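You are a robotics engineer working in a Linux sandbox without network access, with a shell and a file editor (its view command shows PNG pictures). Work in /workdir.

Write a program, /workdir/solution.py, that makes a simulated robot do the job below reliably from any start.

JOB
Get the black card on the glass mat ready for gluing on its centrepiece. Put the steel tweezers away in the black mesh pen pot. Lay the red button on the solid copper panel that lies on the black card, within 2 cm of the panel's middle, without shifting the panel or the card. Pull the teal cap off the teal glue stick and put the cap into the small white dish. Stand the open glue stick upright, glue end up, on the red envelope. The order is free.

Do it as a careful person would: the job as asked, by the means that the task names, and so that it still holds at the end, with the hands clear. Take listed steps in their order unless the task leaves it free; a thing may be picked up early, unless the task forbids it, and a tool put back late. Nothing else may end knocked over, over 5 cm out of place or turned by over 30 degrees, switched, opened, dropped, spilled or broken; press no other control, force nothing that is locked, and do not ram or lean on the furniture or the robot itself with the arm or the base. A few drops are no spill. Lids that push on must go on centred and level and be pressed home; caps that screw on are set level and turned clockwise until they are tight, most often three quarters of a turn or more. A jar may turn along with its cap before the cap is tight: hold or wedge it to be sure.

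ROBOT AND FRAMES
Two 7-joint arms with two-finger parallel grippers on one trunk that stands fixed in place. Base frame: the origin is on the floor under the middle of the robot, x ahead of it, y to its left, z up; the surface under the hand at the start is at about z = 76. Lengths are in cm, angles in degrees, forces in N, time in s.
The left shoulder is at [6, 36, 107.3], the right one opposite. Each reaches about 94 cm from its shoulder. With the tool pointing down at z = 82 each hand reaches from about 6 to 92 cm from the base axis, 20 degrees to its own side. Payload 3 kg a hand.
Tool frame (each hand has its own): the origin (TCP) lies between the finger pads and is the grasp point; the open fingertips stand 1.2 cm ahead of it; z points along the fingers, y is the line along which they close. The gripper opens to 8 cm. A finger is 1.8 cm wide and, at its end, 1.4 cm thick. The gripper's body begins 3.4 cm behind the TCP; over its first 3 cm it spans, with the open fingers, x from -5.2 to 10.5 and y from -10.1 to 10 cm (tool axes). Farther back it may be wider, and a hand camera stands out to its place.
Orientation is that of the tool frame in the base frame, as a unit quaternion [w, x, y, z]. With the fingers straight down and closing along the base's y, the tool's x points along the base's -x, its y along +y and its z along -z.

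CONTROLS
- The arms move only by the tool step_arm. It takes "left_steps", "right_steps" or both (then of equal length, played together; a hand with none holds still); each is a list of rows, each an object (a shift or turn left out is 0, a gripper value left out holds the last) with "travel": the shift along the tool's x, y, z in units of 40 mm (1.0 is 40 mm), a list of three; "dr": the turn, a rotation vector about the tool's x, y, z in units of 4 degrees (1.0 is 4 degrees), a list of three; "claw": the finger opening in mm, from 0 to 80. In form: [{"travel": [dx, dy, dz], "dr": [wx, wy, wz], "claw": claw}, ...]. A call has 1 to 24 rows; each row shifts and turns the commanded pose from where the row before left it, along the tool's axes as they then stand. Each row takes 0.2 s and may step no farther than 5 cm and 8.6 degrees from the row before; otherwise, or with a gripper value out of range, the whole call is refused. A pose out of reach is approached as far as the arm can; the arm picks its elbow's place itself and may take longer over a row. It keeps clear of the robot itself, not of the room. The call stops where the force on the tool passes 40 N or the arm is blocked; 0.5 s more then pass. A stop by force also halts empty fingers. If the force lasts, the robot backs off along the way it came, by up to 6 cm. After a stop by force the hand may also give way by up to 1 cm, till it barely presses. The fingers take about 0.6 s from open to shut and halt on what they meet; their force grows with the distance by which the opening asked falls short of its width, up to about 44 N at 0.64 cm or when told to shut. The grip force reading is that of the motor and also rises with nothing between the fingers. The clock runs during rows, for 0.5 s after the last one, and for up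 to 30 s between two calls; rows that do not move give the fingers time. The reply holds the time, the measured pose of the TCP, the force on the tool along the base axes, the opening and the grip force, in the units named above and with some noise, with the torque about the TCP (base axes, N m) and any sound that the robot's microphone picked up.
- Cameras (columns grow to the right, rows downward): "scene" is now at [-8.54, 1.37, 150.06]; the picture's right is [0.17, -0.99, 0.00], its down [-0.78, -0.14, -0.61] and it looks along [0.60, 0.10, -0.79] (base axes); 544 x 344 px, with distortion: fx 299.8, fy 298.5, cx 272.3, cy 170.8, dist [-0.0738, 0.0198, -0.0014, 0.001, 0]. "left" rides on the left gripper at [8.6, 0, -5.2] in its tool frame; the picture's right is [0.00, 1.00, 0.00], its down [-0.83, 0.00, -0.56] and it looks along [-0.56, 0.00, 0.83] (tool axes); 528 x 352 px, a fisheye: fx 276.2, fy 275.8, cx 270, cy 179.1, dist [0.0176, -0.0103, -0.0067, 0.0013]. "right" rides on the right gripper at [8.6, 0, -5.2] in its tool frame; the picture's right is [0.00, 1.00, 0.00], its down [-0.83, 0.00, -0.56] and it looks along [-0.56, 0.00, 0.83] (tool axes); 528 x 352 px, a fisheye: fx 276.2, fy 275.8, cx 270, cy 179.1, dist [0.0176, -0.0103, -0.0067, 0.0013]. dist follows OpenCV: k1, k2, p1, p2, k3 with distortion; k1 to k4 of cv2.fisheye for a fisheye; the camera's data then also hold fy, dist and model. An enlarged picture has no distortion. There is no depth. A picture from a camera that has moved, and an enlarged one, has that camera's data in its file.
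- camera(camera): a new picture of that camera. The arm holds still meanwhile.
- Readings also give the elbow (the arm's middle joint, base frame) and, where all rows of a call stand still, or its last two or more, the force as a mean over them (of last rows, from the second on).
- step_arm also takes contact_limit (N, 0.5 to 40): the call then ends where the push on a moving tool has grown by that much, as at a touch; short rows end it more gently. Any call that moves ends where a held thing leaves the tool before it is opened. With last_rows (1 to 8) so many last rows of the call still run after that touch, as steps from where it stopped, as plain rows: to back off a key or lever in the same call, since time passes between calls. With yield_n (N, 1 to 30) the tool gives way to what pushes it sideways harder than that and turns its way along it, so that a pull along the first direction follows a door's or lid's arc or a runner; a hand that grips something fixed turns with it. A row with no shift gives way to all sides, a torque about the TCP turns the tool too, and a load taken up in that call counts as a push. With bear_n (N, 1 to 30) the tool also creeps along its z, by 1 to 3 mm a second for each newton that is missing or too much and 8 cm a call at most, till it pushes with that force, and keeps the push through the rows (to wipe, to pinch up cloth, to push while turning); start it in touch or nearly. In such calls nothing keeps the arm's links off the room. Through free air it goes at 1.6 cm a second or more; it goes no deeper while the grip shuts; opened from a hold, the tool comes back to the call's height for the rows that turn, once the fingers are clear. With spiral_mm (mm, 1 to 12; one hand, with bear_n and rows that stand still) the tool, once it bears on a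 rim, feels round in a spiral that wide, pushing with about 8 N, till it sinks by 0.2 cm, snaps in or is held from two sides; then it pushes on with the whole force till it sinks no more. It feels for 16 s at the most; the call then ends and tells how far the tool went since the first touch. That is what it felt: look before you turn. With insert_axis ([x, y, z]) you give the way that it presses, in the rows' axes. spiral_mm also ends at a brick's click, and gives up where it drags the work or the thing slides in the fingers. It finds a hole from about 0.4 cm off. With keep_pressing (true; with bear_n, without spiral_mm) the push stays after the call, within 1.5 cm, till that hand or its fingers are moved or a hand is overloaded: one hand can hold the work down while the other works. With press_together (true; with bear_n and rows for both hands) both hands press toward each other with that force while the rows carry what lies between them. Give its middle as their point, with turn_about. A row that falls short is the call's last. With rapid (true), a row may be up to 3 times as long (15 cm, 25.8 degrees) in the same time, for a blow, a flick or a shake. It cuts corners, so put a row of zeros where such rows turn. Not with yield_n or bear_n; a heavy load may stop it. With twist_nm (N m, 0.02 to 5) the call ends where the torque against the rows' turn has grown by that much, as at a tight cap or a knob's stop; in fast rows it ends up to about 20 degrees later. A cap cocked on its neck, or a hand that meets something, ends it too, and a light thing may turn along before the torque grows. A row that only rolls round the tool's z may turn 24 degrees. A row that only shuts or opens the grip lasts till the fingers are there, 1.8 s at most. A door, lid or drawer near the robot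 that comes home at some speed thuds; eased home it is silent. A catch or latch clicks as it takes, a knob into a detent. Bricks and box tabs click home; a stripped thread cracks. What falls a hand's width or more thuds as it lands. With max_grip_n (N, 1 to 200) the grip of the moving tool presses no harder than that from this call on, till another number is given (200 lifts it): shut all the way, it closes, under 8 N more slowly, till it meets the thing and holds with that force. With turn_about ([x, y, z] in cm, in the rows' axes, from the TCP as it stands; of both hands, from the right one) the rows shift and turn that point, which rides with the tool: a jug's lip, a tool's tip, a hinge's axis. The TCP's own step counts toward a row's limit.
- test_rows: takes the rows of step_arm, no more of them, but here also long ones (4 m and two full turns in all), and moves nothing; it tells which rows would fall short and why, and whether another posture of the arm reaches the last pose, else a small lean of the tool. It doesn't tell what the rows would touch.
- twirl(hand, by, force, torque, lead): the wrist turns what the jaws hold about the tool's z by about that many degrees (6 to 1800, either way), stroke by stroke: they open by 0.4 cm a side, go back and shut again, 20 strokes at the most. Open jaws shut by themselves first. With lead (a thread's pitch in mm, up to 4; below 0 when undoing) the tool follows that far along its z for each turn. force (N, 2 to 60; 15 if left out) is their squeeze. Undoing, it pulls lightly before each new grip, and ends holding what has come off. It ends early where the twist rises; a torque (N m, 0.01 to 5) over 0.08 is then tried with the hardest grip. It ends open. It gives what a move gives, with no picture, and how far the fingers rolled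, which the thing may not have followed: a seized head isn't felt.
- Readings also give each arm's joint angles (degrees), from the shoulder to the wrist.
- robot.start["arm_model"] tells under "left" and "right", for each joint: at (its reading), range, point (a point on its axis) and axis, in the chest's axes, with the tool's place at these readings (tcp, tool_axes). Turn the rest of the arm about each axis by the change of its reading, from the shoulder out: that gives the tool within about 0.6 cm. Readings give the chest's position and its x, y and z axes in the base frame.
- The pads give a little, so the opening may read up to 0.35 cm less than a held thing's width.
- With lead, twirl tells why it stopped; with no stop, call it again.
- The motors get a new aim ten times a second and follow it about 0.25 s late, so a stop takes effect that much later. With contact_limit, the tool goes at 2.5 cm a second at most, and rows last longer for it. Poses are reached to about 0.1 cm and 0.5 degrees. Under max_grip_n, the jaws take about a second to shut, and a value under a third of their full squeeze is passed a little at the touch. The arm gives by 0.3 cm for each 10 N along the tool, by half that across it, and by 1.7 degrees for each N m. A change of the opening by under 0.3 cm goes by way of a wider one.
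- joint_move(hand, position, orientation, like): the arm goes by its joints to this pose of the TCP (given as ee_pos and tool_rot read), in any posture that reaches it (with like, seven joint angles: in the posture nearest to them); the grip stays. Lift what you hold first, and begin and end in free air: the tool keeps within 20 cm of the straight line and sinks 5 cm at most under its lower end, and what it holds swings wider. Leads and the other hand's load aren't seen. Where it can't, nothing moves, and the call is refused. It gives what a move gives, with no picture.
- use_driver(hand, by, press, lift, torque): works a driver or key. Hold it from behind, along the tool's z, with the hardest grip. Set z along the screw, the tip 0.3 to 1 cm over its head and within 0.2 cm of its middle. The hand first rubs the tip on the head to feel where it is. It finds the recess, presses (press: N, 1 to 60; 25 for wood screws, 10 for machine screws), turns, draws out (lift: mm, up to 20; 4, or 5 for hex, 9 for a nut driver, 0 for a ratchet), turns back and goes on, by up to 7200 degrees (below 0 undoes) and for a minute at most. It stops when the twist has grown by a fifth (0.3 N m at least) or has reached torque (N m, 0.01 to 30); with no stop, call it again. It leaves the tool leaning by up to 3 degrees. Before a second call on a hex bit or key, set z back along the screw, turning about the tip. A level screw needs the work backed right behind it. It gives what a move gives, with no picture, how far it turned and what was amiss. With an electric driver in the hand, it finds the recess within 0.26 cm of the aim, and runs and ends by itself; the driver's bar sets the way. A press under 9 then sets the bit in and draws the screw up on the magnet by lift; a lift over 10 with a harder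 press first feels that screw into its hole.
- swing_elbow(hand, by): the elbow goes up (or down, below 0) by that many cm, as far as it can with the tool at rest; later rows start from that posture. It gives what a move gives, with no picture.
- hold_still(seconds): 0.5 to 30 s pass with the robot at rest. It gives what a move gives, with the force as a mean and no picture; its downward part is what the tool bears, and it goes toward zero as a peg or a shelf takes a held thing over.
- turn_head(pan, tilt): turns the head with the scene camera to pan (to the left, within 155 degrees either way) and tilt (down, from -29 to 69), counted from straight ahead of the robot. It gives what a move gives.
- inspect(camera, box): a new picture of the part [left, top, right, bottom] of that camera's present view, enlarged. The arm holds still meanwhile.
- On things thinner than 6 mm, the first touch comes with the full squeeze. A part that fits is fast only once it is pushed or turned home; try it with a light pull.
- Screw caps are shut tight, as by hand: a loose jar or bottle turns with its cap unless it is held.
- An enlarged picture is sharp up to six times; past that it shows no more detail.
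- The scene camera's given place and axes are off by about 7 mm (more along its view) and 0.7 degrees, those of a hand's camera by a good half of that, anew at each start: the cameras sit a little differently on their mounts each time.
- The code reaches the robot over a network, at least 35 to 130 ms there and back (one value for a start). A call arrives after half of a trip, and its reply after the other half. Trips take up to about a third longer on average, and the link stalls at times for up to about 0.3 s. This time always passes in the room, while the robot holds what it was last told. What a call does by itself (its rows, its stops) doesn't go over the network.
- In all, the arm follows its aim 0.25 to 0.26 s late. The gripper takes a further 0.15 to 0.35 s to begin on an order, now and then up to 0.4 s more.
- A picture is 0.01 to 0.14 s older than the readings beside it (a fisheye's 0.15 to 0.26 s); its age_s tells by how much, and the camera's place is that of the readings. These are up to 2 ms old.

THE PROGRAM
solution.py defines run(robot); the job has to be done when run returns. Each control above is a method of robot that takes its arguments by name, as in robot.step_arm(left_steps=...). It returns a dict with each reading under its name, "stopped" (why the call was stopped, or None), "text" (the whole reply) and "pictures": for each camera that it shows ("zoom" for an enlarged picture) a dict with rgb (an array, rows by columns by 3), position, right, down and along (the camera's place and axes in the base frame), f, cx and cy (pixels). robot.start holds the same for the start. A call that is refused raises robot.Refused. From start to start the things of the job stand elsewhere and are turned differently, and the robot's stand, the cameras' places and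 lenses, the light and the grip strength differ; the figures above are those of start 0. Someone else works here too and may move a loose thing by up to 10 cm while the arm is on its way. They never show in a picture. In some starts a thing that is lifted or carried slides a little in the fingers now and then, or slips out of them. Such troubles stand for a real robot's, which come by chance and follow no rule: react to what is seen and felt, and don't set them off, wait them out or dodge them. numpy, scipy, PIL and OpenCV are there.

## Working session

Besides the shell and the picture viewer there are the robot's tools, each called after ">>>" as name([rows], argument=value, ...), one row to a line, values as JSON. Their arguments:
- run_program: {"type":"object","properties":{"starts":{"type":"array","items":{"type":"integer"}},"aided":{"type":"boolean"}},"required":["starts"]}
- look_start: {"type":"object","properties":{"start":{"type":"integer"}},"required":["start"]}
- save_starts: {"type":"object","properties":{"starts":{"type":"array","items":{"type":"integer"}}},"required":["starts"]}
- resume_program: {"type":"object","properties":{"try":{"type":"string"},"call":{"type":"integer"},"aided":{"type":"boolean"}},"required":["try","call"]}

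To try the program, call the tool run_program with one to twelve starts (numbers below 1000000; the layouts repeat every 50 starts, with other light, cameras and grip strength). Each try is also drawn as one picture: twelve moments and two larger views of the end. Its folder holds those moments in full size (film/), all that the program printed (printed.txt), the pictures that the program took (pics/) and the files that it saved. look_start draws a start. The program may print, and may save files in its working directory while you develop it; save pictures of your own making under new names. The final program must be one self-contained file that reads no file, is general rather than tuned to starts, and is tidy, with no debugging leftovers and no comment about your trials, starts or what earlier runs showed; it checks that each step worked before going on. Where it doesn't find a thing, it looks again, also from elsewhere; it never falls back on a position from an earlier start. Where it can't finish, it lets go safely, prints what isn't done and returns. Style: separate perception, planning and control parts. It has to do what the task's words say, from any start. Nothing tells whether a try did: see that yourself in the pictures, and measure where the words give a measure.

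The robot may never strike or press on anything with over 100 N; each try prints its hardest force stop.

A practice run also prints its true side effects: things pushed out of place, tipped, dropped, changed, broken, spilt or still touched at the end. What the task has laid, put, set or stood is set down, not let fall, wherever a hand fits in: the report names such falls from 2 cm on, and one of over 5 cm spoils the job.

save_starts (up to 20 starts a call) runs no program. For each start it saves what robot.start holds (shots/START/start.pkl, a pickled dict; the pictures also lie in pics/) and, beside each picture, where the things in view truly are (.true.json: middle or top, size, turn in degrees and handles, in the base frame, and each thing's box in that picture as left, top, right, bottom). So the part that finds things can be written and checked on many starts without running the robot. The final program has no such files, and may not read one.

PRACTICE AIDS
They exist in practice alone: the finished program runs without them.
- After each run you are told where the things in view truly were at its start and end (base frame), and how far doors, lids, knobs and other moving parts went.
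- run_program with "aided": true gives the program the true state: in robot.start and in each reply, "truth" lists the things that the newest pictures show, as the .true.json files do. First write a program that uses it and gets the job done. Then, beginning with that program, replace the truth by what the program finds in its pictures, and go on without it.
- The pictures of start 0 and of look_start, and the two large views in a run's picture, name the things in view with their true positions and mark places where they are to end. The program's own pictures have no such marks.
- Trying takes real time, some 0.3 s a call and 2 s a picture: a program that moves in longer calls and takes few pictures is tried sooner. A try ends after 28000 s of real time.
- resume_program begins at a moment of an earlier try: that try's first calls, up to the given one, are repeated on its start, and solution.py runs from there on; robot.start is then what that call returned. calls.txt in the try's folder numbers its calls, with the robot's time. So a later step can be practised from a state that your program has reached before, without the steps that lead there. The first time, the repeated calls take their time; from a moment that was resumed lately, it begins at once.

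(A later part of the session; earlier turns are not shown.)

>>> run_program(starts=[31,36,780,781,782,783,784,785,786,787,788,789])

```text
start 31: the program ran to its end; ended at 293 s after 148 calls; force stops 0; side effects: none; picture: runs/066_start31/film.png
truly, at the start (base frame, cm): steel craft tweezers middle [71.6, -12.2, 76.8], turned -122.0 degrees; pen pot middle [32.8, -3.7, 80.9], turned -109.0 degrees; button middle [30.3, 26.3, 76.2], turned 5.0 degrees; copper spacer panel middle [53.7, 9.5, 76.6], turned -93.0 degrees; glue stick middle [40.0, -18.0, 80.3], turned -90.0 degrees; small dish middle [55.6, -11.2, 77.7], turned -2.0 degrees; red envelope middle [33.5, 14.5, 76.0], turned -120.0 degrees; clear glue cap middle [67.7, 21.1, 78.1], turned -90.0 degrees; glue stick cap middle [40.0, -18.0, 84.1], turned -90.0 degrees; copper tree base middle [73.0, 16.0, 76.6], turned -63.0 degrees; wide copper tree tier middle [73.5, 17.2, 76.5], turned -30.0 degrees; glass craft mat middle [64.1, 9.7, 76.2], turned -90.0 degrees; copper offcut middle [71.3, 30.5, 76.6], turned 70.0 degrees; black card panel middle [53.7, 9.7, 76.5], turned -94.0 degrees; copper tree top middle [75.2, 14.4, 76.5], turned -63.0 degrees; copper offcut middle [73.9, 29.9, 76.7], turned -95.0 degrees
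truly, at the end (base frame, cm): steel craft tweezers middle [30.9, -4.1, 82.4], turned 160.0 degrees; pen pot middle [32.8, -3.7, 80.9], turned -109.0 degrees; button middle [53.4, 9.4, 76.8], turned -39.0 degrees; copper spacer panel middle [53.7, 9.5, 76.6], turned -93.0 degrees; glue stick middle [33.8, 14.8, 80.4], turned 150.0 degrees; small dish middle [55.6, -11.2, 77.7], turned -2.0 degrees; red envelope middle [33.5, 14.5, 76.0], turned -120.0 degrees; craft glue bottle middle [37.7, -62.0, 77.5], turned -90.0 degrees; cream card base middle [52.5, -45.5, 76.0], turned -88.0 degrees; white insert paper middle [54.0, -65.5, 76.0]; sliding press bed middle [64.4, 60.0, 81.3], slid to 0.0 (shut 0.0, open 17.0); ruler middle [46.5, 82.0, 76.1], turned -89.0 degrees; press crank middle [72.0, 56.8, 85.1], turned to 0.0 degrees (shut 0.0, open 360.0); white background panel middle [56.5, -30.0, 76.0], turned -92.0 degrees; red mounting card middle [60.0, 76.5, 76.0], turned -96.0 degrees; kraft gift tag middle [65.5, -38.5, 76.0], turned -94.0 degrees
truly, parts that move: sliding press bed slides from 0 (shut) to 170 (open) mm: 0 at the start, 0 to 0 on the way, 0 at the end; press crank turns from 0 (shut) to 360 (open) degrees: 0 at the start, 0 to 0 on the way, 0 at the end; tweezer leg turns from 0 (shut) to 4 (open) degrees: -0 at the start, -0 to 0.1 on the way, -0 at the end
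holding the button
set the button down
holding the tweezers
set the tweezers down
holding the stick
pulled the cap off
set the stick down
set the cap down
done: the button on the middle of the copper panel
done: the tweezers in the pen pot
done: the open glue stick upright on the envelope
done: the cap in the dish

start 36: the program ran to its end; ended at 283 s after 138 calls; force stops 0; side effects: none; picture: runs/066_start36/film.png
truly, at the start (base frame, cm): steel craft tweezers middle [76.6, -7.2, 76.8], turned -122.0 degrees; pen pot middle [42.4, 1.3, 80.9], turned 10.0 degrees; button middle [25.2, 5.9, 76.2], turned -132.0 degrees; copper spacer panel middle [58.7, 14.5, 76.6], turned -93.0 degrees; glue stick middle [45.0, -13.0, 80.3], turned -90.0 degrees; small dish middle [58.9, -7.7, 77.7], turned -179.0 degrees; red envelope middle [30.6, 26.0, 76.0], turned -96.0 degrees; glue stick cap middle [45.0, -13.0, 84.1], turned -90.0 degrees; yellow gel pen cap middle [46.0, 1.4, 86.8], turned 10.0 degrees; red gel pen cap middle [45.8, 2.4, 86.7], turned 10.0 degrees; yellow gel pen middle [43.2, 0.9, 82.3], turned 10.0 degrees; red gel pen middle [43.0, 2.0, 82.3], turned 10.0 degrees; white background panel middle [61.5, -25.0, 76.0], turned -92.0 degrees; cream card base middle [57.5, -40.5, 76.0], turned -88.0 degrees; cream greeting label middle [70.5, -23.5, 76.0], turned -87.0 degrees; copper art deco frame middle [59.6, 4.6, 76.5], turned -95.0 degrees
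truly, at the end (base frame, cm): steel craft tweezers middle [40.9, 0.4, 81.6], turned -58.0 degrees; pen pot middle [42.4, 1.3, 80.9], turned 10.0 degrees; button middle [58.7, 14.5, 76.8], turned 139.0 degrees; copper spacer panel middle [58.7, 14.5, 76.6], turned -94.0 degrees; glue stick middle [30.8, 26.2, 80.4], turned 156.0 degrees; small dish middle [58.9, -7.7, 77.7], turned -179.0 degrees; red envelope middle [30.6, 26.0, 76.0], turned -96.0 degrees; craft glue bottle middle [42.7, -57.0, 77.5], turned -90.0 degrees; white insert paper middle [59.0, -60.5, 76.0]; cream card base middle [57.5, -40.5, 76.0], turned -88.0 degrees; sliding press bed middle [69.4, 65.0, 81.3], slid to 0.0 (shut 0.0, open 17.0); ruler middle [51.5, 87.0, 76.1], turned -89.0 degrees; press crank middle [77.0, 61.8, 85.1], turned to 0.0 degrees (shut 0.0, open 360.0)
truly, parts that move: sliding press bed slides from 0 (shut) to 170 (open) mm: 0 at the start, 0 to 0 on the way, 0 at the end; press crank turns from 0 (shut) to 360 (open) degrees: 0 at the start, 0 to 0 on the way, 0 at the end; tweezer leg turns from 0 (shut) to 4 (open) degrees: -0 at the start, -0 to 0.1 on the way, -0 at the end
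holding the button
set the button down
holding the tweezers
set the tweezers down
holding the stick
pulled the cap off
set the stick down
set the cap down
done: the button on the middle of the copper panel
done: the tweezers in the pen pot
done: the open glue stick upright on the envelope
done: the cap in the dish

start 780: the program ran to its end; ended at 280 s after 147 calls; force stops 0; side effects: none; picture: runs/066_start780/film.png
truly, at the start (base frame, cm): steel craft tweezers middle [71.6, -7.1, 76.8], turned -122.0 degrees; pen pot middle [23.2, -8.0, 80.9], turned -34.0 degrees; button middle [39.4, 7.7, 76.2], turned 119.0 degrees; copper spacer panel middle [53.7, 14.5, 76.6], turned -93.0 degrees; glue stick middle [40.0, -13.0, 80.3], turned -90.0 degrees; small dish middle [60.6, -11.1, 77.7], turned -14.0 degrees; red envelope middle [27.4, 26.8, 76.0], turned -162.0 degrees; glue stick cap middle [40.0, -13.0, 84.1], turned -90.0 degrees; red gel pen cap middle [26.4, -9.6, 86.7], turned -34.0 degrees; yellow gel pen cap middle [25.8, -10.5, 86.8], turned -34.0 degrees; white background panel middle [56.5, -25.0, 76.0], turned -92.0 degrees; red gel pen middle [24.1, -8.0, 82.3], turned -34.0 degrees; yellow gel pen middle [23.5, -8.9, 82.3], turned -34.0 degrees; black card panel middle [53.7, 14.7, 76.5], turned -94.0 degrees; cream greeting label middle [65.5, -23.5, 76.0], turned -87.0 degrees; cream card base middle [52.5, -40.5, 76.0], turned -88.0 degrees
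truly, at the end (base frame, cm): steel craft tweezers middle [22.6, -9.4, 81.4], turned 149.0 degrees; pen pot middle [23.2, -8.0, 80.9], turned -34.0 degrees; button middle [53.7, 14.4, 76.8], turned 74.0 degrees; copper spacer panel middle [53.7, 14.5, 76.6], turned -93.0 degrees; glue stick middle [27.7, 27.0, 80.4], turned 120.0 degrees; small dish middle [60.6, -11.1, 77.7], turned -14.0 degrees; red envelope middle [27.4, 26.8, 76.0], turned -162.0 degrees; craft glue bottle middle [37.7, -57.0, 77.5], turned -90.0 degrees; white insert paper middle [54.0, -60.5, 76.0]; cream card base middle [52.5, -40.5, 76.0], turned -88.0 degrees; sliding press bed middle [64.4, 65.0, 81.3], slid to 0.0 (shut 0.0, open 17.0); press crank middle [72.0, 61.8, 85.1], turned to 0.0 degrees (shut 0.0, open 360.0); lid middle [73.0, -57.0, 81.5], turned -90.0 degrees; ruler middle [46.5, 87.0, 76.1], turned -89.0 degrees; white background panel middle [56.5, -25.0, 76.0], turned -92.0 degrees; gold beads jar middle [73.0, -57.0, 78.9], turned -90.0 degrees
truly, parts that move: sliding press bed slides from 0 (shut) to 170 (open) mm: 0 at the start, 0 to 0 on the way, 0 at the end; press crank turns from 0 (shut) to 360 (open) degrees: 0 at the start, 0 to 0 on the way, 0 at the end; tweezer leg turns from 0 (shut) to 4 (open) degrees: -0 at the start, -0 to 0.2 on the way, -0 at the end
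holding the button
set the button down
holding the tweezers
set the tweezers down
holding the stick
pulled the cap off
set the stick down
set the cap down
done: the button on the middle of the copper panel
done: the tweezers in the pen pot
done: the open glue stick upright on the envelope
done: the cap in the dish

start 781: the program ran to its end; ended at 282 s after 148 calls; force stops 0; side effects: none; picture: runs/066_start781/film.png
truly, at the start (base frame, cm): steel craft tweezers middle [71.6, -12.2, 76.8], turned -122.0 degrees; pen pot middle [32.8, -3.7, 80.9], turned -109.0 degrees; button middle [30.3, 26.3, 76.2], turned 5.0 degrees; copper spacer panel middle [53.7, 9.5, 76.6], turned -93.0 degrees; glue stick middle [40.0, -18.0, 80.3], turned -90.0 degrees; small dish middle [55.6, -11.2, 77.7], turned -2.0 degrees; red envelope middle [33.5, 14.5, 76.0], turned -120.0 degrees; glue stick cap middle [40.0, -18.0, 84.1], turned -90.0 degrees; red gel pen cap middle [32.2, -7.3, 86.7], turned -109.0 degrees; yellow gel pen cap middle [31.2, -6.9, 86.8], turned -109.0 degrees; red gel pen middle [33.1, -4.6, 82.3], turned -109.0 degrees; yellow gel pen middle [32.0, -4.2, 82.3], turned -109.0 degrees; clear glue cap middle [67.7, 21.1, 78.1], turned -90.0 degrees; black card panel middle [53.7, 9.7, 76.5], turned -94.0 degrees; white background panel middle [56.5, -30.0, 76.0], turned -92.0 degrees; copper art deco frame middle [54.6, -0.4, 76.5], turned -95.0 degrees
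truly, at the end (base frame, cm): steel craft tweezers middle [33.8, -6.2, 82.2], turned 49.0 degrees; pen pot middle [32.8, -3.7, 80.9], turned -109.0 degrees; button middle [53.8, 9.5, 76.8], turned -39.0 degrees; copper spacer panel middle [53.7, 9.5, 76.6], turned -93.0 degrees; glue stick middle [33.6, 14.8, 80.4], turned 150.0 degrees; small dish middle [55.6, -11.2, 77.7], turned -2.0 degrees; red envelope middle [33.5, 14.5, 76.0], turned -121.0 degrees; craft glue bottle middle [37.7, -62.0, 77.5], turned -90.0 degrees; cream card base middle [52.5, -45.5, 76.0], turned -88.0 degrees; white insert paper middle [54.0, -65.5, 76.0]; sliding press bed middle [64.4, 60.0, 81.3], slid to 0.0 (shut 0.0, open 17.0); ruler middle [46.5, 82.0, 76.1], turned -89.0 degrees; press crank middle [72.0, 56.8, 85.1], turned to 0.0 degrees (shut 0.0, open 360.0); white background panel middle [56.5, -30.0, 76.0], turned -92.0 degrees; kraft gift tag middle [65.5, -38.5, 76.0], turned -94.0 degrees; lid middle [73.0, -62.0, 81.5], turned -90.0 degrees
truly, parts that move: sliding press bed slides from 0 (shut) to 170 (open) mm: 0 at the start, 0 to 0 on the way, 0 at the end; press crank turns from 0 (shut) to 360 (open) degrees: 0 at the start, 0 to 0 on the way, 0 at the end; tweezer leg turns from 0 (shut) to 4 (open) degrees: -0 at the start, -0 to 0.1 on the way, -0 at the end
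holding the button
set the button down
holding the tweezers
set the tweezers down
holding the stick
pulled the cap off
set the stick down
set the cap down
done: the button on the middle of the copper panel
done: the tweezers in the pen pot
done: the open glue stick upright on the envelope
done: the cap in the dish

start 782: the program ran to its end; ended at 303 s after 153 calls; force stops 0; side effects: none; picture: runs/066_start782/film.png
truly, at the start (base frame, cm): steel craft tweezers middle [71.6, -2.2, 76.8], turned -122.0 degrees; pen pot middle [30.6, -18.1, 80.9], turned 156.0 degrees; button middle [36.0, 38.7, 76.2], turned -70.0 degrees; copper spacer panel middle [53.7, 19.5, 76.6], turned -93.0 degrees; glue stick middle [40.0, -8.0, 80.3], turned -90.0 degrees; small dish middle [57.6, -4.2, 77.7], turned -80.0 degrees; red envelope middle [36.6, 24.3, 76.0], turned -1.0 degrees; black card panel middle [53.7, 19.7, 76.5], turned -94.0 degrees; glue stick cap middle [40.0, -8.0, 84.1], turned -90.0 degrees; copper art deco frame middle [54.6, 9.6, 76.5], turned -95.0 degrees; glass craft mat middle [64.1, 19.7, 76.2], turned -90.0 degrees; clear glue cap middle [67.7, 31.1, 78.1], turned -90.0 degrees; yellow gel pen cap middle [27.6, -16.2, 86.8], turned 156.0 degrees; red gel pen cap middle [27.1, -17.1, 86.7], turned 156.0 degrees; copper tree base middle [73.0, 26.0, 76.6], turned -63.0 degrees; yellow gel pen middle [30.2, -17.3, 82.3], turned 156.0 degrees
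truly, at the end (base frame, cm): steel craft tweezers middle [31.9, -18.6, 81.5], turned 73.0 degrees; pen pot middle [30.6, -18.1, 80.9], turned 156.0 degrees; button middle [53.6, 19.6, 76.8], turned -111.0 degrees; copper spacer panel middle [53.7, 19.5, 76.6], turned -94.0 degrees; glue stick middle [36.7, 23.9, 80.4], turned 14.0 degrees; small dish middle [57.6, -4.2, 77.7], turned -80.0 degrees; red envelope middle [36.6, 24.3, 76.0], turned -1.0 degrees; craft glue bottle middle [37.7, -52.0, 77.5], turned -90.0 degrees; white insert paper middle [54.0, -55.5, 76.0]; cream card base middle [52.5, -35.5, 76.0], turned -88.0 degrees; sliding press bed middle [64.4, 70.0, 81.3], slid to 0.0 (shut 0.0, open 17.0); tweezer leg middle [32.1, -18.7, 81.9], turned to -0.0 degrees (shut 0.0, open 4.0); red gel pen cap middle [27.1, -17.1, 86.7], turned 156.0 degrees; red gel pen middle [29.7, -18.3, 82.2], turned 156.0 degrees; yellow gel pen cap middle [27.5, -16.2, 86.7], turned 155.0 degrees; press crank middle [72.0, 66.8, 85.1], turned to 0.0 degrees (shut 0.0, open 360.0)
truly, parts that move: sliding press bed slides from 0 (shut) to 170 (open) mm: 0 at the start, 0 to 0 on the way, 0 at the end; press crank turns from 0 (shut) to 360 (open) degrees: 0 at the start, 0 to 0 on the way, 0 at the end; tweezer leg turns from 0 (shut) to 4 (open) degrees: -0 at the start, -0 to 0.1 on the way, -0 at the end
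holding the button
set the button down
holding the tweezers
set the tweezers down
holding the stick
pulled the cap off
set the stick down
set the cap down
done: the button on the middle of the copper panel
done: the tweezers in the pen pot
done: the open glue stick upright on the envelope
done: the cap in the dish

start 783: the program ran to its end; ended at 295 s after 147 calls; force stops 0; side effects: none; picture: runs/066_start783/film.png
truly, at the start (base frame, cm): steel craft tweezers middle [71.6, -7.1, 76.8], turned -122.0 degrees; pen pot middle [32.8, 12.5, 80.9], turned 30.0 degrees; button middle [27.2, -6.3, 76.2], turned -37.0 degrees; copper spacer panel middle [53.7, 14.5, 76.6], turned -93.0 degrees; glue stick middle [40.0, -13.0, 80.3], turned -90.0 degrees; small dish middle [55.3, -9.5, 77.7], turned 122.0 degrees; red envelope middle [28.2, 27.6, 76.0], turned -83.0 degrees; glue stick cap middle [40.0, -13.0, 84.1], turned -90.0 degrees; red gel pen cap middle [35.6, 14.8, 86.7], turned 30.0 degrees; yellow gel pen cap middle [36.1, 13.8, 86.8], turned 30.0 degrees; white background panel middle [56.5, -25.0, 76.0], turned -92.0 degrees; clear glue cap middle [67.7, 26.1, 78.1], turned -90.0 degrees; copper art deco frame middle [54.6, 4.6, 76.5], turned -95.0 degrees; cream greeting label middle [65.5, -23.5, 76.0], turned -87.0 degrees; black card panel middle [53.7, 14.7, 76.5], turned -94.0 degrees; yellow gel pen middle [33.7, 12.4, 82.3], turned 30.0 degrees
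truly, at the end (base frame, cm): steel craft tweezers middle [34.3, 11.6, 82.1], turned -79.0 degrees; pen pot middle [32.8, 12.5, 80.9], turned 30.0 degrees; button middle [53.4, 14.7, 76.8], turned -67.0 degrees; copper spacer panel middle [53.7, 14.5, 76.6], turned -93.0 degrees; glue stick middle [28.4, 27.8, 80.4], turned 135.0 degrees; small dish middle [61.3, -6.0, 77.7], turned 122.0 degrees; red envelope middle [28.2, 27.6, 76.0], turned -84.0 degrees; craft glue bottle middle [37.7, -57.0, 77.5], turned -90.0 degrees; white insert paper middle [54.0, -60.5, 76.0]; cream card base middle [52.5, -40.5, 76.0], turned -88.0 degrees; sliding press bed middle [64.4, 65.0, 81.3], slid to 0.0 (shut 0.0, open 17.0); press crank middle [72.0, 61.8, 85.1], turned to 0.0 degrees (shut 0.0, open 360.0); red gel pen cap middle [35.5, 14.9, 86.8], turned 28.0 degrees; lid middle [73.0, -57.0, 81.5], turned -90.0 degrees; yellow gel pen cap middle [36.0, 14.1, 86.7], turned 24.0 degrees; ruler middle [46.5, 87.0, 76.1], turned -89.0 degrees
truly, parts that move: sliding press bed slides from 0 (shut) to 170 (open) mm: 0 at the start, 0 to 0 on the way, 0 at the end; press crank turns from 0 (shut) to 360 (open) degrees: 0 at the start, 0 to 0 on the way, 0 at the end; tweezer leg turns from 0 (shut) to 4 (open) degrees: -0 at the start, -0 to 0.2 on the way, -0 at the end
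holding the button
set the button down
holding the tweezers
set the tweezers down
holding the stick
pulled the cap off
set the stick down
things have changed on the way to the dish; planning anew
set the cap down
done: the button on the middle of the copper panel
done: the tweezers in the pen pot
done: the open glue stick upright on the envelope
done: the cap in the dish

start 784: the program ran to its end; ended at 296 s after 144 calls; force stops 0; side effects: none; picture: runs/066_start784/film.png
truly, at the start (base frame, cm): steel craft tweezers middle [76.6, -7.2, 76.8], turned -122.0 degrees; pen pot middle [39.5, -22.2, 80.9], turned 46.0 degrees; button middle [24.8, -1.5, 76.2], turned 104.0 degrees; copper spacer panel middle [58.7, 14.5, 76.6], turned -93.0 degrees; glue stick middle [45.0, -13.0, 80.3], turned -90.0 degrees; small dish middle [65.2, -10.9, 77.7], turned 104.0 degrees; red envelope middle [37.1, 23.6, 76.0], turned -27.0 degrees; yellow gel pen cap middle [42.3, -20.0, 86.8], turned 46.0 degrees; red gel pen cap middle [41.6, -19.3, 86.7], turned 46.0 degrees; glue stick cap middle [45.0, -13.0, 84.1], turned -90.0 degrees; yellow gel pen middle [40.4, -22.1, 82.3], turned 46.0 degrees; red gel pen middle [39.6, -21.3, 82.3], turned 46.0 degrees; white background panel middle [61.5, -25.0, 76.0], turned -92.0 degrees; black card panel middle [58.7, 14.7, 76.5], turned -94.0 degrees; copper art deco frame middle [59.6, 4.6, 76.5], turned -95.0 degrees; glass craft mat middle [69.1, 14.7, 76.2], turned -90.0 degrees
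truly, at the end (base frame, cm): steel craft tweezers middle [38.0, -22.9, 81.4], turned 108.0 degrees; pen pot middle [39.5, -22.2, 80.9], turned 46.0 degrees; button middle [58.8, 14.5, 76.8], turned 29.0 degrees; copper spacer panel middle [58.7, 14.5, 76.6], turned -93.0 degrees; glue stick middle [37.1, 23.6, 80.4], turned 60.0 degrees; small dish middle [65.2, -10.9, 77.7], turned 104.0 degrees; red envelope middle [37.1, 23.6, 76.0], turned -27.0 degrees; craft glue bottle middle [42.7, -57.0, 77.5], turned -90.0 degrees; white insert paper middle [59.0, -60.5, 76.0]; cream card base middle [57.5, -40.5, 76.0], turned -88.0 degrees; tweezer leg middle [38.0, -23.4, 81.6], turned to -0.0 degrees (shut 0.0, open 4.0); yellow gel pen middle [40.4, -22.1, 82.2], turned 47.0 degrees; yellow gel pen cap middle [42.4, -20.1, 86.7], turned 47.0 degrees; red gel pen middle [39.7, -21.4, 82.2], turned 49.0 degrees; red gel pen cap middle [41.7, -19.4, 86.7], turned 49.0 degrees; sliding press bed middle [69.4, 65.0, 81.3], slid to 0.0 (shut 0.0, open 17.0)
truly, parts that move: sliding press bed slides from 0 (shut) to 170 (open) mm: 0 at the start, 0 to 0 on the way, 0 at the end; tweezer leg turns from 0 (shut) to 4 (open) degrees: -0 at the start, -0 to 0.1 on the way, -0 at the end
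holding the button
set the button down
holding the tweezers
set the tweezers down
holding the stick
pulled the cap off
set the stick down
set the cap down
done: the button on the middle of the copper panel
done: the tweezers in the pen pot
done: the open glue stick upright on the envelope
done: the cap in the dish

start 785: the program ran to its end; ended at 286 s after 144 calls; force stops 0; side effects: none; picture: runs/066_start785/film.png
truly, at the start (base frame, cm): steel craft tweezers middle [71.6, -7.1, 76.8], turned -122.0 degrees; pen pot middle [40.4, -22.4, 80.9], turned -92.0 degrees; button middle [28.6, -6.4, 76.2], turned 152.0 degrees; copper spacer panel middle [53.7, 14.5, 76.6], turned -93.0 degrees; glue stick middle [40.0, -13.0, 80.3], turned -90.0 degrees; small dish middle [60.8, -9.4, 77.7], turned 93.0 degrees; red envelope middle [27.2, 26.4, 76.0], turned 40.0 degrees; red gel pen cap middle [40.8, -26.0, 86.7], turned -92.0 degrees; yellow gel pen cap middle [39.8, -25.9, 86.8], turned -92.0 degrees; glue stick cap middle [40.0, -13.0, 84.1], turned -90.0 degrees; red gel pen middle [40.9, -23.1, 82.3], turned -92.0 degrees; yellow gel pen middle [39.8, -23.1, 82.3], turned -92.0 degrees; clear glue cap middle [67.7, 26.1, 78.1], turned -90.0 degrees; black card panel middle [53.7, 14.7, 76.5], turned -94.0 degrees; glass craft mat middle [64.1, 14.7, 76.2], turned -90.0 degrees; copper tree base middle [73.0, 21.0, 76.6], turned -63.0 degrees
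truly, at the end (base frame, cm): steel craft tweezers middle [42.1, -24.2, 82.1], turned 68.0 degrees; pen pot middle [40.4, -22.4, 80.9], turned -92.0 degrees; button middle [53.8, 14.6, 76.8], turned 137.0 degrees; copper spacer panel middle [53.7, 14.5, 76.6], turned -93.0 degrees; glue stick middle [27.2, 26.5, 80.4], turned 61.0 degrees; small dish middle [60.8, -9.4, 77.7], turned 93.0 degrees; red envelope middle [27.2, 26.4, 76.0], turned 40.0 degrees; craft glue bottle middle [37.7, -57.0, 77.5], turned -90.0 degrees; white insert paper middle [54.0, -60.5, 76.0]; yellow gel pen cap middle [39.7, -25.9, 86.7], turned -91.0 degrees; red gel pen cap middle [40.6, -26.0, 86.7], turned -91.0 degrees; cream card base middle [52.5, -40.5, 76.0], turned -88.0 degrees; tweezer leg middle [42.2, -24.0, 82.6], turned to -0.0 degrees (shut 0.0, open 4.0); sliding press bed middle [64.4, 65.0, 81.3], slid to 0.0 (shut 0.0, open 17.0); yellow gel pen middle [39.8, -23.1, 82.2], turned -91.0 degrees; red gel pen middle [40.8, -23.2, 82.2], turned -91.0 degrees
truly, parts that move: sliding press bed slides from 0 (shut) to 170 (open) mm: 0 at the start, 0 to 0 on the way, 0 at the end; press crank turns from 0 (shut) to 360 (open) degrees: 0 at the start, 0 to 0 on the way, 0 at the end; tweezer leg turns from 0 (shut) to 4 (open) degrees: -0 at the start, -0 to 0.1 on the way, -0 at the end
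holding the button
set the button down
holding the tweezers
set the tweezers down
holding the stick
pulled the cap off
set the stick down
set the cap down
done: the button on the middle of the copper panel
done: the tweezers in the pen pot
done: the open glue stick upright on the envelope
done: the cap in the dish

start 786: the program ran to its end; ended at 542 s after 238 calls; force stops 0; side effects: glue stick/cap tipped; picture: runs/066_start786/film.png
truly, at the start (base frame, cm): steel craft tweezers middle [76.6, -7.2, 76.8], turned -122.0 degrees; pen pot middle [42.4, 1.3, 80.9], turned 10.0 degrees; button middle [25.2, 5.9, 76.2], turned -132.0 degrees; copper spacer panel middle [58.7, 14.5, 76.6], turned -93.0 degrees; glue stick middle [45.0, -13.0, 80.3], turned -90.0 degrees; small dish middle [58.9, -7.7, 77.7], turned -179.0 degrees; red envelope middle [30.6, 26.0, 76.0], turned -96.0 degrees; glue stick cap middle [45.0, -13.0, 84.1], turned -90.0 degrees; yellow gel pen cap middle [46.0, 1.4, 86.8], turned 10.0 degrees; red gel pen cap middle [45.8, 2.4, 86.7], turned 10.0 degrees; yellow gel pen middle [43.2, 0.9, 82.3], turned 10.0 degrees; red gel pen middle [43.0, 2.0, 82.3], turned 10.0 degrees; clear glue cap middle [72.7, 26.1, 78.1], turned -90.0 degrees; black card panel middle [58.7, 14.7, 76.5], turned -94.0 degrees; glass craft mat middle [69.1, 14.7, 76.2], turned -90.0 degrees; white background panel middle [61.5, -25.0, 76.0], turned -92.0 degrees
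truly, at the end (base frame, cm): steel craft tweezers middle [44.1, 3.2, 82.1], turned 155.0 degrees; pen pot middle [42.4, 1.5, 80.9], turned 9.0 degrees; button middle [58.7, 14.5, 76.8], turned 167.0 degrees; copper spacer panel middle [58.7, 14.5, 76.6], turned -93.0 degrees; glue stick middle [30.9, 26.4, 80.4], turned 150.0 degrees; small dish middle [58.9, -7.7, 77.7], turned -179.0 degrees; red envelope middle [30.6, 26.0, 76.0], turned -96.0 degrees; craft glue bottle middle [42.7, -57.0, 77.5], turned -90.0 degrees; white insert paper middle [59.0, -60.5, 76.0]; cream card base middle [57.5, -40.5, 76.0], turned -88.0 degrees; sliding press bed middle [69.4, 65.0, 81.3], slid to 0.0 (shut 0.0, open 17.0); ruler middle [51.5, 87.0, 76.1], turned -89.0 degrees; press crank middle [77.0, 61.8, 85.1], turned to 0.0 degrees (shut 0.0, open 360.0)
truly, parts that move: sliding press bed slides from 0 (shut) to 170 (open) mm: 0 at the start, 0 to 0 on the way, 0 at the end; press crank turns from 0 (shut) to 360 (open) degrees: 0 at the start, 0 to 0 on the way, 0 at the end; tweezer leg turns from 0 (shut) to 4 (open) degrees: -0 at the start, -0 to 0.1 on the way, -0 at the end
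things have changed on the way to the button; planning anew
holding the button
set the button down
holding the tweezers
set the tweezers down
holding the stick
pulled the cap off
set the stick down
setback: the cap slipped out of the fingers
setback: no room for the fingers around the cap
setback: no room for the fingers around the cap
setback: no room for the fingers around the cap
setback: no room for the fingers around the cap
setback: no room for the fingers around the cap
setback: no room for the fingers around the cap
setback: no room for the fingers around the cap
done: the button on the middle of the copper panel
done: the tweezers in the pen pot
done: the open glue stick upright on the envelope
NOT done: the cap in the dish

start 787: the program ran to its end; ended at 278 s after 143 calls; force stops 0; side effects: none; picture: runs/066_start787/film.png
truly, at the start (base frame, cm): steel craft tweezers middle [71.6, -17.1, 76.8], turned -122.0 degrees; pen pot middle [21.6, -25.4, 80.9], turned -14.0 degrees; button middle [36.7, 15.1, 76.2], turned -157.0 degrees; copper spacer panel middle [53.7, 4.5, 76.6], turned -93.0 degrees; glue stick middle [40.0, -23.0, 80.3], turned -90.0 degrees; small dish middle [51.1, -19.5, 77.7], turned 35.0 degrees; red envelope middle [28.7, 27.0, 76.0], turned 120.0 degrees; glue stick cap middle [40.0, -23.0, 84.1], turned -90.0 degrees; red gel pen cap middle [25.2, -25.7, 86.7], turned -14.0 degrees; yellow gel pen cap middle [24.9, -26.8, 86.8], turned -14.0 degrees; white background panel middle [56.5, -35.0, 76.0], turned -92.0 degrees; cream greeting label middle [65.5, -33.5, 76.0], turned -87.0 degrees; red gel pen middle [22.4, -25.0, 82.3], turned -14.0 degrees; yellow gel pen middle [22.2, -26.1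, 82.3], turned -14.0 degrees; copper art deco frame middle [54.6, -5.4, 76.5], turned -95.0 degrees; cream card base middle [52.5, -50.5, 76.0], turned -88.0 degrees
truly, at the end (base frame, cm): steel craft tweezers middle [20.6, -24.3, 81.5], turned 41.0 degrees; pen pot middle [21.6, -25.4, 80.9], turned -14.0 degrees; button middle [53.8, 4.6, 76.8], turned 173.0 degrees; copper spacer panel middle [53.7, 4.5, 76.6], turned -93.0 degrees; glue stick middle [29.1, 27.2, 80.4], turned 150.0 degrees; small dish middle [51.1, -19.5, 77.7], turned 35.0 degrees; red envelope middle [28.7, 27.0, 76.0], turned 120.0 degrees; craft glue bottle middle [37.7, -67.0, 77.5], turned -90.0 degrees; cream card base middle [52.5, -50.5, 76.0], turned -88.0 degrees; yellow gel pen cap middle [24.9, -26.8, 86.7], turned -14.0 degrees; red gel pen cap middle [25.2, -25.8, 86.7], turned -9.0 degrees; sliding press bed middle [64.4, 55.0, 81.3], slid to 0.0 (shut 0.0, open 17.0); white insert paper middle [54.0, -70.5, 76.0]; ruler middle [46.5, 77.0, 76.1], turned -89.0 degrees; yellow gel pen middle [22.2, -26.1, 82.2], turned -14.0 degrees; white background panel middle [56.5, -35.0, 76.0], turned -92.0 degrees
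truly, parts that move: sliding press bed slides from 0 (shut) to 170 (open) mm: 0 at the start, 0 to 0 on the way, 0 at the end; tweezer leg turns from 0 (shut) to 4 (open) degrees: -0 at the start, -0 to 0.1 on the way, -0 at the end; press crank turns from 0 (shut) to 360 (open) degrees: 0 at the start, 0 to 0 on the way, 0 at the end
holding the button
set the button down
holding the tweezers
set the tweezers down
holding the stick
pulled the cap off
set the stick down
set the cap down
done: the button on the middle of the copper panel
done: the tweezers in the pen pot
done: the open glue stick upright on the envelope
done: the cap in the dish

start 788: the program ran to its end; ended at 297 s after 149 calls; force stops 0; side effects: none; picture: runs/066_start788/film.png
truly, at the start (base frame, cm): steel craft tweezers middle [71.6, -12.2, 76.8], turned -122.0 degrees; pen pot middle [22.8, -14.2, 80.9], turned 107.0 degrees; button middle [34.5, 2.8, 76.2], turned -134.0 degrees; copper spacer panel middle [53.7, 9.5, 76.6], turned -93.0 degrees; glue stick middle [40.0, -18.0, 80.3], turned -90.0 degrees; small dish middle [57.8, -14.4, 77.7], turned 10.0 degrees; red envelope middle [27.3, 30.3, 76.0], turned 122.0 degrees; glue stick cap middle [40.0, -18.0, 84.1], turned -90.0 degrees; yellow gel pen cap middle [22.2, -10.6, 86.8], turned 107.0 degrees; red gel pen cap middle [21.2, -11.0, 86.7], turned 108.0 degrees; yellow gel pen middle [23.1, -13.3, 82.3], turned 107.0 degrees; red gel pen middle [22.1, -13.7, 82.3], turned 108.0 degrees; white background panel middle [56.5, -30.0, 76.0], turned -92.0 degrees; clear glue cap middle [67.7, 21.1, 78.1], turned -90.0 degrees; copper art deco frame middle [54.6, -0.4, 76.5], turned -95.0 degrees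; cream greeting label middle [65.5, -28.5, 76.0], turned -87.0 degrees
truly, at the end (base frame, cm): steel craft tweezers middle [23.3, -15.8, 81.5], turned 20.0 degrees; pen pot middle [22.8, -14.2, 80.9], turned 107.0 degrees; button middle [53.7, 9.4, 76.8], turned -179.0 degrees; copper spacer panel middle [53.7, 9.5, 76.6], turned -93.0 degrees; glue stick middle [27.7, 30.4, 80.4], turned 120.0 degrees; small dish middle [57.8, -14.4, 77.7], turned 10.0 degrees; red envelope middle [27.3, 30.3, 76.0], turned 122.0 degrees; craft glue bottle middle [37.7, -62.0, 77.5], turned -90.0 degrees; cream card base middle [52.5, -45.5, 76.0], turned -88.0 degrees; white insert paper middle [54.0, -65.5, 76.0]; sliding press bed middle [64.4, 60.0, 81.3], slid to 0.0 (shut 0.0, open 17.0); ruler middle [46.5, 82.0, 76.1], turned -89.0 degrees; press crank middle [72.0, 56.8, 85.1], turned to 0.0 degrees (shut 0.0, open 360.0); white background panel middle [56.5, -30.0, 76.0], turned -92.0 degrees; red mounting card middle [60.0, 76.5, 76.0], turned -96.0 degrees; kraft gift tag middle [65.5, -38.5, 76.0], turned -94.0 degrees
truly, parts that move: sliding press bed slides from 0 (shut) to 170 (open) mm: 0 at the start, 0 to 0 on the way, 0 at the end; press crank turns from 0 (shut) to 360 (open) degrees: 0 at the start, 0 to 0 on the way, 0 at the end; tweezer leg turns from 0 (shut) to 4 (open) degrees: -0 at the start, -0 to 0.1 on the way, -0 at the end
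holding the button
set the button down
things have changed on the way to the tweezers; planning anew
holding the tweezers
set the tweezers down
holding the stick
pulled the cap off
set the stick down
set the cap down
done: the button on the middle of the copper panel
done: the tweezers in the pen pot
done: the open glue stick upright on the envelope
done: the cap in the dish

start 789: the program ran to its end; ended at 295 s after 154 calls; force stops 0; side effects: none; picture: runs/066_start789/film.png
truly, at the start (base frame, cm): steel craft tweezers middle [71.6, -7.2, 76.8], turned -122.0 degrees; pen pot middle [32.4, -10.0, 80.9], turned -84.0 degrees; button middle [34.9, 26.6, 76.2], turned -128.0 degrees; copper spacer panel middle [53.7, 14.5, 76.6], turned -93.0 degrees; glue stick middle [40.0, -13.0, 80.3], turned -90.0 degrees; small dish middle [56.5, -8.4, 77.7], turned 96.0 degrees; red envelope middle [27.4, 16.7, 76.0], turned -18.0 degrees; glue stick cap middle [40.0, -13.0, 84.1], turned -90.0 degrees; red gel pen cap middle [33.3, -13.5, 86.7], turned -84.0 degrees; yellow gel pen cap middle [32.2, -13.6, 86.8], turned -84.0 degrees; red gel pen middle [33.0, -10.7, 82.3], turned -84.0 degrees; yellow gel pen middle [31.9, -10.8, 82.3], turned -84.0 degrees; clear glue cap middle [67.7, 26.1, 78.1], turned -90.0 degrees; black card panel middle [53.7, 14.7, 76.5], turned -94.0 degrees; glass craft mat middle [64.1, 14.7, 76.2], turned -90.0 degrees; white background panel middle [56.5, -25.0, 76.0], turned -92.0 degrees
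truly, at the end (base frame, cm): steel craft tweezers middle [29.6, -9.9, 82.4], turned -7.0 degrees; pen pot middle [32.4, -10.0, 80.9], turned -84.0 degrees; button middle [53.5, 14.5, 76.8], turned -126.0 degrees; copper spacer panel middle [53.7, 14.5, 76.6], turned -93.0 degrees; glue stick middle [27.3, 16.7, 80.4], turned 151.0 degrees; small dish middle [56.5, -8.4, 77.7], turned 96.0 degrees; red envelope middle [27.4, 16.7, 76.0], turned -18.0 degrees; craft glue bottle middle [37.7, -57.0, 77.5], turned -90.0 degrees; white insert paper middle [54.0, -60.5, 76.0]; cream card base middle [52.5, -40.5, 76.0], turned -88.0 degrees; sliding press bed middle [64.4, 65.0, 81.3], slid to 0.0 (shut 0.0, open 17.0); press crank middle [72.0, 61.8, 85.1], turned to 0.0 degrees (shut 0.0, open 360.0); lid middle [73.0, -57.0, 81.5], turned -90.0 degrees; ruler middle [46.5, 87.0, 76.1], turned -89.0 degrees; yellow gel pen cap middle [32.2, -13.6, 86.7], turned -84.0 degrees; red gel pen cap middle [33.3, -13.5, 86.7], turned -84.0 degrees
truly, parts that move: sliding press bed slides from 0 (shut) to 170 (open) mm: 0 at the start, 0 to 0 on the way, 0 at the end; press crank turns from 0 (shut) to 360 (open) degrees: 0 at the start, 0 to 0 on the way, 0 at the end; tweezer leg turns from 0 (shut) to 4 (open) degrees: -0 at the start, -0 to 0.2 on the way, -0 at the end
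things have changed on the way to the button; planning anew
holding the button
set the button down
holding the tweezers
set the tweezers down
holding the stick
pulled the cap off
set the stick down
set the cap down
done: the button on the middle of the copper panel
done: the tweezers in the pen pot
done: the open glue stick upright on the envelope
done: the cap in the dish
```

View /workdir/runs/066_start786/film.png

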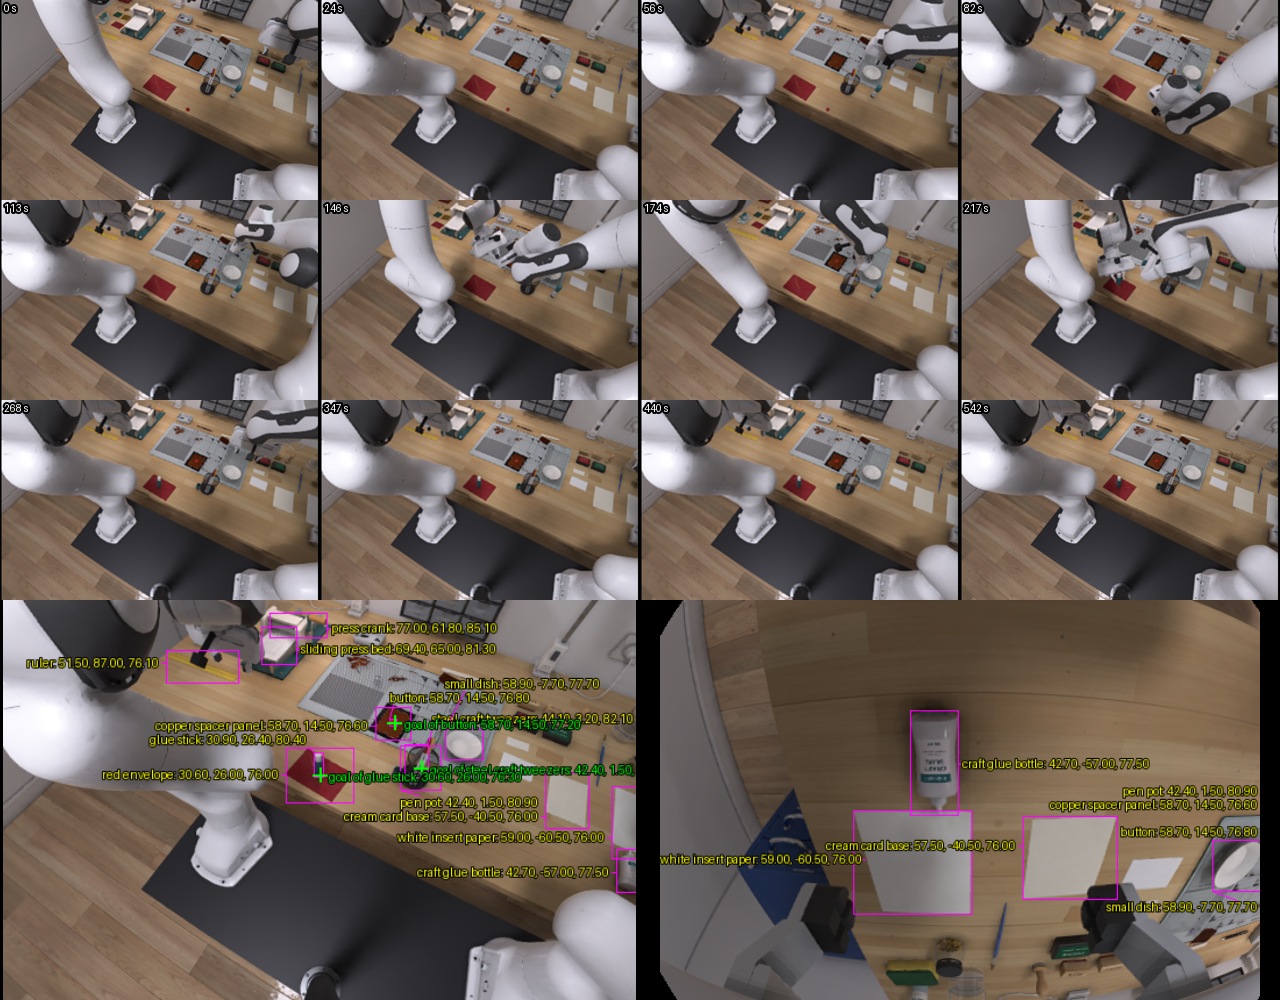

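```bash
cd /workdir && cp solution.py solution_final_1440.py && cp -r src src_bak_1440 && sed -n 100,160p runs/066_start786/calls.txt | tr '\n' ';'; echo; ls runs/066_start786/pics | grep png | sed -n 28,80p | tr '\n' ' '; sed -n 1,48p src/c2_grips.py; sed -n 74,128p src/c2_grips.py; sed -n 175,215p src/c2_grips.py
```

```text
100 205.4 s step_arm;101 207.2 s step_arm;102 208.5 s step_arm;103 209.8 s step_arm;104 212.6 s step_arm;105 212.9 s camera;106 217.1 s step_arm;107 217.4 s camera;108 220.1 s step_arm;109 222.8 s step_arm;110 224.0 s step_arm;111 226.3 s step_arm;112 226.7 s camera;113 229.0 s joint_move;114 231.2 s step_arm;115 233.8 s joint_move;116 235.6 s joint_move;117 236.7 s step_arm;118 237.9 s joint_move;119 239.9 s joint_move;120 241.2 s joint_move;121 243.1 s joint_move;122 243.5 s camera;123 246.1 s joint_move;124 246.4 s camera;125 248.2 s joint_move;126 248.5 s camera;127 251.4 s joint_move;128 254.2 s joint_move;129 254.6 s camera;130 258.5 s joint_move;131 260.6 s step_arm;132 263.1 s joint_move;133 265.7 s joint_move;134 266.1 s camera;135 268.0 s joint_move;136 268.4 s camera;137 269.9 s joint_move;138 270.2 s camera;139 273.9 s joint_move;140 276.8 s joint_move;141 277.1 s camera;142 287.8 s joint_move;143 289.9 s joint_move;144 290.3 s camera;145 291.9 s joint_move;146 293.5 s joint_move;147 293.9 s camera;148 296.6 s joint_move;149 296.9 s camera;150 300.8 s joint_move;151 304.5 s joint_move;152 304.9 s camera;153 306.7 s joint_move;154 309.0 s joint_move;155 309.4 s camera;156 313.1 s joint_move;157 315.1 s joint_move;158 315.4 s camera;159 317.1 s joint_move;160 318.7 s joint_move;
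120_right.png 121_left.png 130_left.png 133_left.png 138_left.png 150_left.png 152_left.png 154_left.png 158_left.png 163_right.png 166_right.png 168_right.png 171_right.png 175_left.png 178_left.png 180_left.png 184_left.png 187_left.png 190_right.png 193_right.png 196_right.png 199_right.png 204_left.png 206_left.png 209_right.png 211_right.png 218_left.png 220_left.png 222_left.png 225_left.png 230_right.png 232_right.png 234_right.png 237_right.png 241_left.png 244_left.png 246_left.png 249_left.png 252_left.png 256_right.png 259_right.png 261_right.png 264_right.png 269_left.png 271_left.png 274_right.png 276_right.png # ---- Where to put the hand: candidate reaches for each step of the job ----------------

CAP_GRIP_PITCH, CAP_GRIP_HEIGHT = 45.0, 8.5
BODY_GRIP_PITCH, BODY_GRIP_HEIGHT = 20.0, 4.5
HANDLE_GRIP = 5.0  # from the tweezers' middle
PULL = 3.4
MOST_SLIDE = 3.2  # of a load in the fingers
YAWS = range(0, 360, 15)
HOVER = {'button': 3.0, 'tweezers': 12.0, 'stick': 8.0, 'cap': 11.0}  # how high a thing is carried
OPENING = {'button': 4.2, 'tweezers': 3.4, 'stick': 5.0, 'cap': 4.6}
RELEASE = {'button': 1.8, 'tweezers': 1.0, 'stick': 1.8, 'cap': 1.0}  # by how much the fingers open to let go
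WIDTH = {'button': (1.6, 2.4), 'tweezers': (0.12, 1.5), 'stick': (2.0, 2.8), 'cap': (2.0, 3.6)}


def lookouts(sign, kind):
    """Tool poses from which the hand on that side sees the desk: as usual, from elsewhere, or its far end."""
    middle, aside, end = 7 + 15 * sign, 7 + 21 * sign, 4 + 52 * sign
    places = {'usual': [(71, middle, 0), (53, middle, 0), (36, middle, 0), (46, middle, 180)],
              'elsewhere': [(41, aside, -90 * sign), (72, aside, -90 * sign), (58, middle, 180),
                            (72, aside, 90 * sign), (41, aside, 90 * sign)],
              'ends': [(36, end, 0), (54, end, 0), (70, end - 8 * sign, 0), (40, end + 12 * sign, 180)]}[kind]
    height = TRAVEL_HEIGHT - 2 * (kind == 'elsewhere')
    return [shift((x, y, height)) @ turn(Z, yaw) @ POINTING_DOWN for x, y, yaw in places]


def side_grip(pitch, height):
    """A grip on the stick in its own frame, from -x, with the camera toward the glue end."""
    return frame(height * Z, np.cos(np.radians(pitch)) * X - np.sin(np.radians(pitch)) * Z, Z)


def flat_grip(spot, yaw, lean, roll=0.0):
    """Fingertips on a surface at spot. With lean > 0 the hand leans over toward its camera."""
    pose = turn(Z, yaw) @ POINTING_DOWN @ turn(Y, -lean) @ turn(X, roll)
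    toe = np.array([np.clip(lean / 30, -0.62, 0.62), 0, FINGERTIP])
    lowest_corner = np.array([0.9 * np.sign(lean), 0, FINGERTIP])
    pose[:3, 3] = spot - pose[:3, :3] @ toe
    pose[2, 3] = spot[2] - pose[2, :3] @ lowest_corner
    return pose


def from_above(grip, cost):
    return Reach([backed(grip, 14.0), backed(grip, 3.5), grip], cost)


def bearing(direction):
    return np.degrees(np.arctan2(direction[1], direction[0]))


def lying_grips(thing):
    """On the lying stick or cap. A grip in which it cannot be stood up only serves to lay it somewhere better."""
    axis, reaches = thing.pose[:3, 2], []
    places = [(along, 0.5) for along in (BODY_GRIP_HEIGHT, 5.3, 3.7, 2.3, 1.0, 7.5)]
    if thing.name == 'cap':
        places = [(along, over) for over in (0.5, 1.05) for along in (0.45, 0.1)]
    for (rank, (along, over)), way, lean in itertools.product(enumerate(places), (1, -1), (30, 22, 0, -22, -45)):
        grip = frame(thing.at + along * axis + over * Z, -Z, way * axis) @ turn(Y, -lean)
        stands = can_stand(replace(thing, pose=inverse(grip) @ thing.pose))
        reaches.append(from_above(grip, 0.4 * rank + abs(lean - 22) / 40 + 6 * (not stands)))
    if thing.name == 'cap':
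        reaches += [from_above(frame(thing.at + 0.5 * Z, -Z, way * np.cross(axis, Z)) @ turn(Y, -lean), 8.0)
                    for way in (1, -1) for lean in (22, 0, -22)]
    return reaches


def toes(opening):
    """The outer corners of the fingertips in the tool frame."""
    return np.array([(x, side * (opening / 2 + 1.4), FINGERTIP) for x in (-0.9, 0.9) for side in (-1, 1)])


def over_ledge(grip, opening, thing, mat):
    """How far the open fingertips would stand out over the desk's edge, or onto the mat from beside it."""
    corners = carry(grip, toes(opening))
    within = (np.divide(MAT_SIZE, 2) - np.abs(carry(inverse(mat.pose), np.vstack([thing.at, corners]))[:, :2])).min(1)
    onto_mat = within[1:].max() + 0.5 if within[0] < 0 else 0.0
    return max(0.0, onto_mat, mat.at[0] - DESK_EDGE - corners[:, 0].min()) * (corners[:, 2].min() < MAT + 0.5)


def turn_about(point, angle):
    return shift(point) @ turn(Z, angle) @ shift(-point)


def squared(thing, grip):
    """A lying thing as the closing fingers turn it."""
    if not thing.lying:
        return thing
    axis = thing.pose[:3, 0 if thing.name == 'tweezers' else 2]
    slant = (bearing(grip[:3, 1]) - bearing(axis) + 45) % 90 - 45
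    return replace(thing, pose=turn_about(carry(grip, FINGERTIP * Z[None])[0], slant) @ thing.pose)


def slanted(reaches, thing, room):
    """The same grips at a slant to a lying thing, where it has room to be turned square."""
    options, balls = [], thing.balls()
    for reach, slant in itertools.product(reaches, (-42, -22, 22, 42)):
        swing = turn_about(carry(reach.poses[-1], FINGERTIP * Z[None])[0], slant)
        poses = [swing @ pose for pose in reach.poses]
        before, after = (room.distance(carry(pose, balls[:, :3])) - balls[:, 3]
                         for pose in (thing.pose, squared(thing, poses[-1]).pose))
        if after.min() > min(0.0, before.min() - 0.3):
            options.append(Reach(poses, reach.cost + abs(slant) / 20))
    return options


def set_downs(load, spots, lying_too=False):
    """Ways to set the held thing on one of the spots, given as (point on the surface, cost)."""
    reaches = []
    for (spot, cost), (rest, rest_cost), yaw in itertools.product(spots, rests(load, lying_too), YAWS):
        tool = shift(spot) @ turn(Z, yaw) @ rest @ inverse(load.pose)
        look = lifted(tool, HOVER[load.name])
        if load.name == 'stick' and rest[2, 2] > 0.8:
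            look = shift(-7 * unit(tool[:3, 2] * [1, 1, 0])) @ look
        reaches.append(Reach([look, lifted(tool, min(MOST_SLIDE, HOVER[load.name] - 1)), tool], cost + rest_cost))
    return reaches


def spots_on(place):
    """Where to set a thing down on the panel, the dish or the envelope, as (point, cost)."""
    if place.name != 'envelope':
        return [(place.at + Z * DISH_FLOOR * (place.name == 'dish'), 0.0)]
    return [(carry(place.pose, np.array([[u, v, 0]]))[0], np.hypot(u, v) / 4)
            for u, v in itertools.product((0, -2.5, 2.5, -4.5, 4.5), (0, -2.2, 2.2))]


def free_spots(things):
    """Bare places on the near part of the desk, as (point, cost)."""
    x, y, _ = things['mat'].at
    spots = np.array([[x - DESK_EDGE + inward, y + across, DESK]
                      for inward in (12, 16, 20) for across in range(-32, 33, 4)])
    free = np.full(len(spots), 12.0)
    for thing in things.values():
        radius = {'envelope': 8, 'dish': 8, 'pot': 8}.get(thing.name, 4)
        free = np.minimum(free, level_distance(spots, thing.at) - radius)
    costs = (12 - free) / 4 + np.abs(spots[:, 1]) / 30
    return [(spots[i], costs[i]) for i in np.argsort(costs)[:8]]


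def ways_aside(load, things, rooms):
    """Ways to set the load on a bare place; a round thing so that an arm in one of the rooms can stand it up."""
    reaches = set_downs(load, free_spots(things), lying_too=True)
    laid = {i: replace(load, pose=reach.poses[-1] @ load.pose) for i, reach in enumerate(reaches)}
    regrips = [replace(min(lying_grips(thing), key=lambda grip: grip.cost), tag=i)
               for i, thing in laid.items() if not thing.upright]
    costs = {i: 10.0 * (not thing.upright) for i, thing in laid.items()}
    for regrip in (regrip for room in rooms for regrip in rate(regrips, room)):
```

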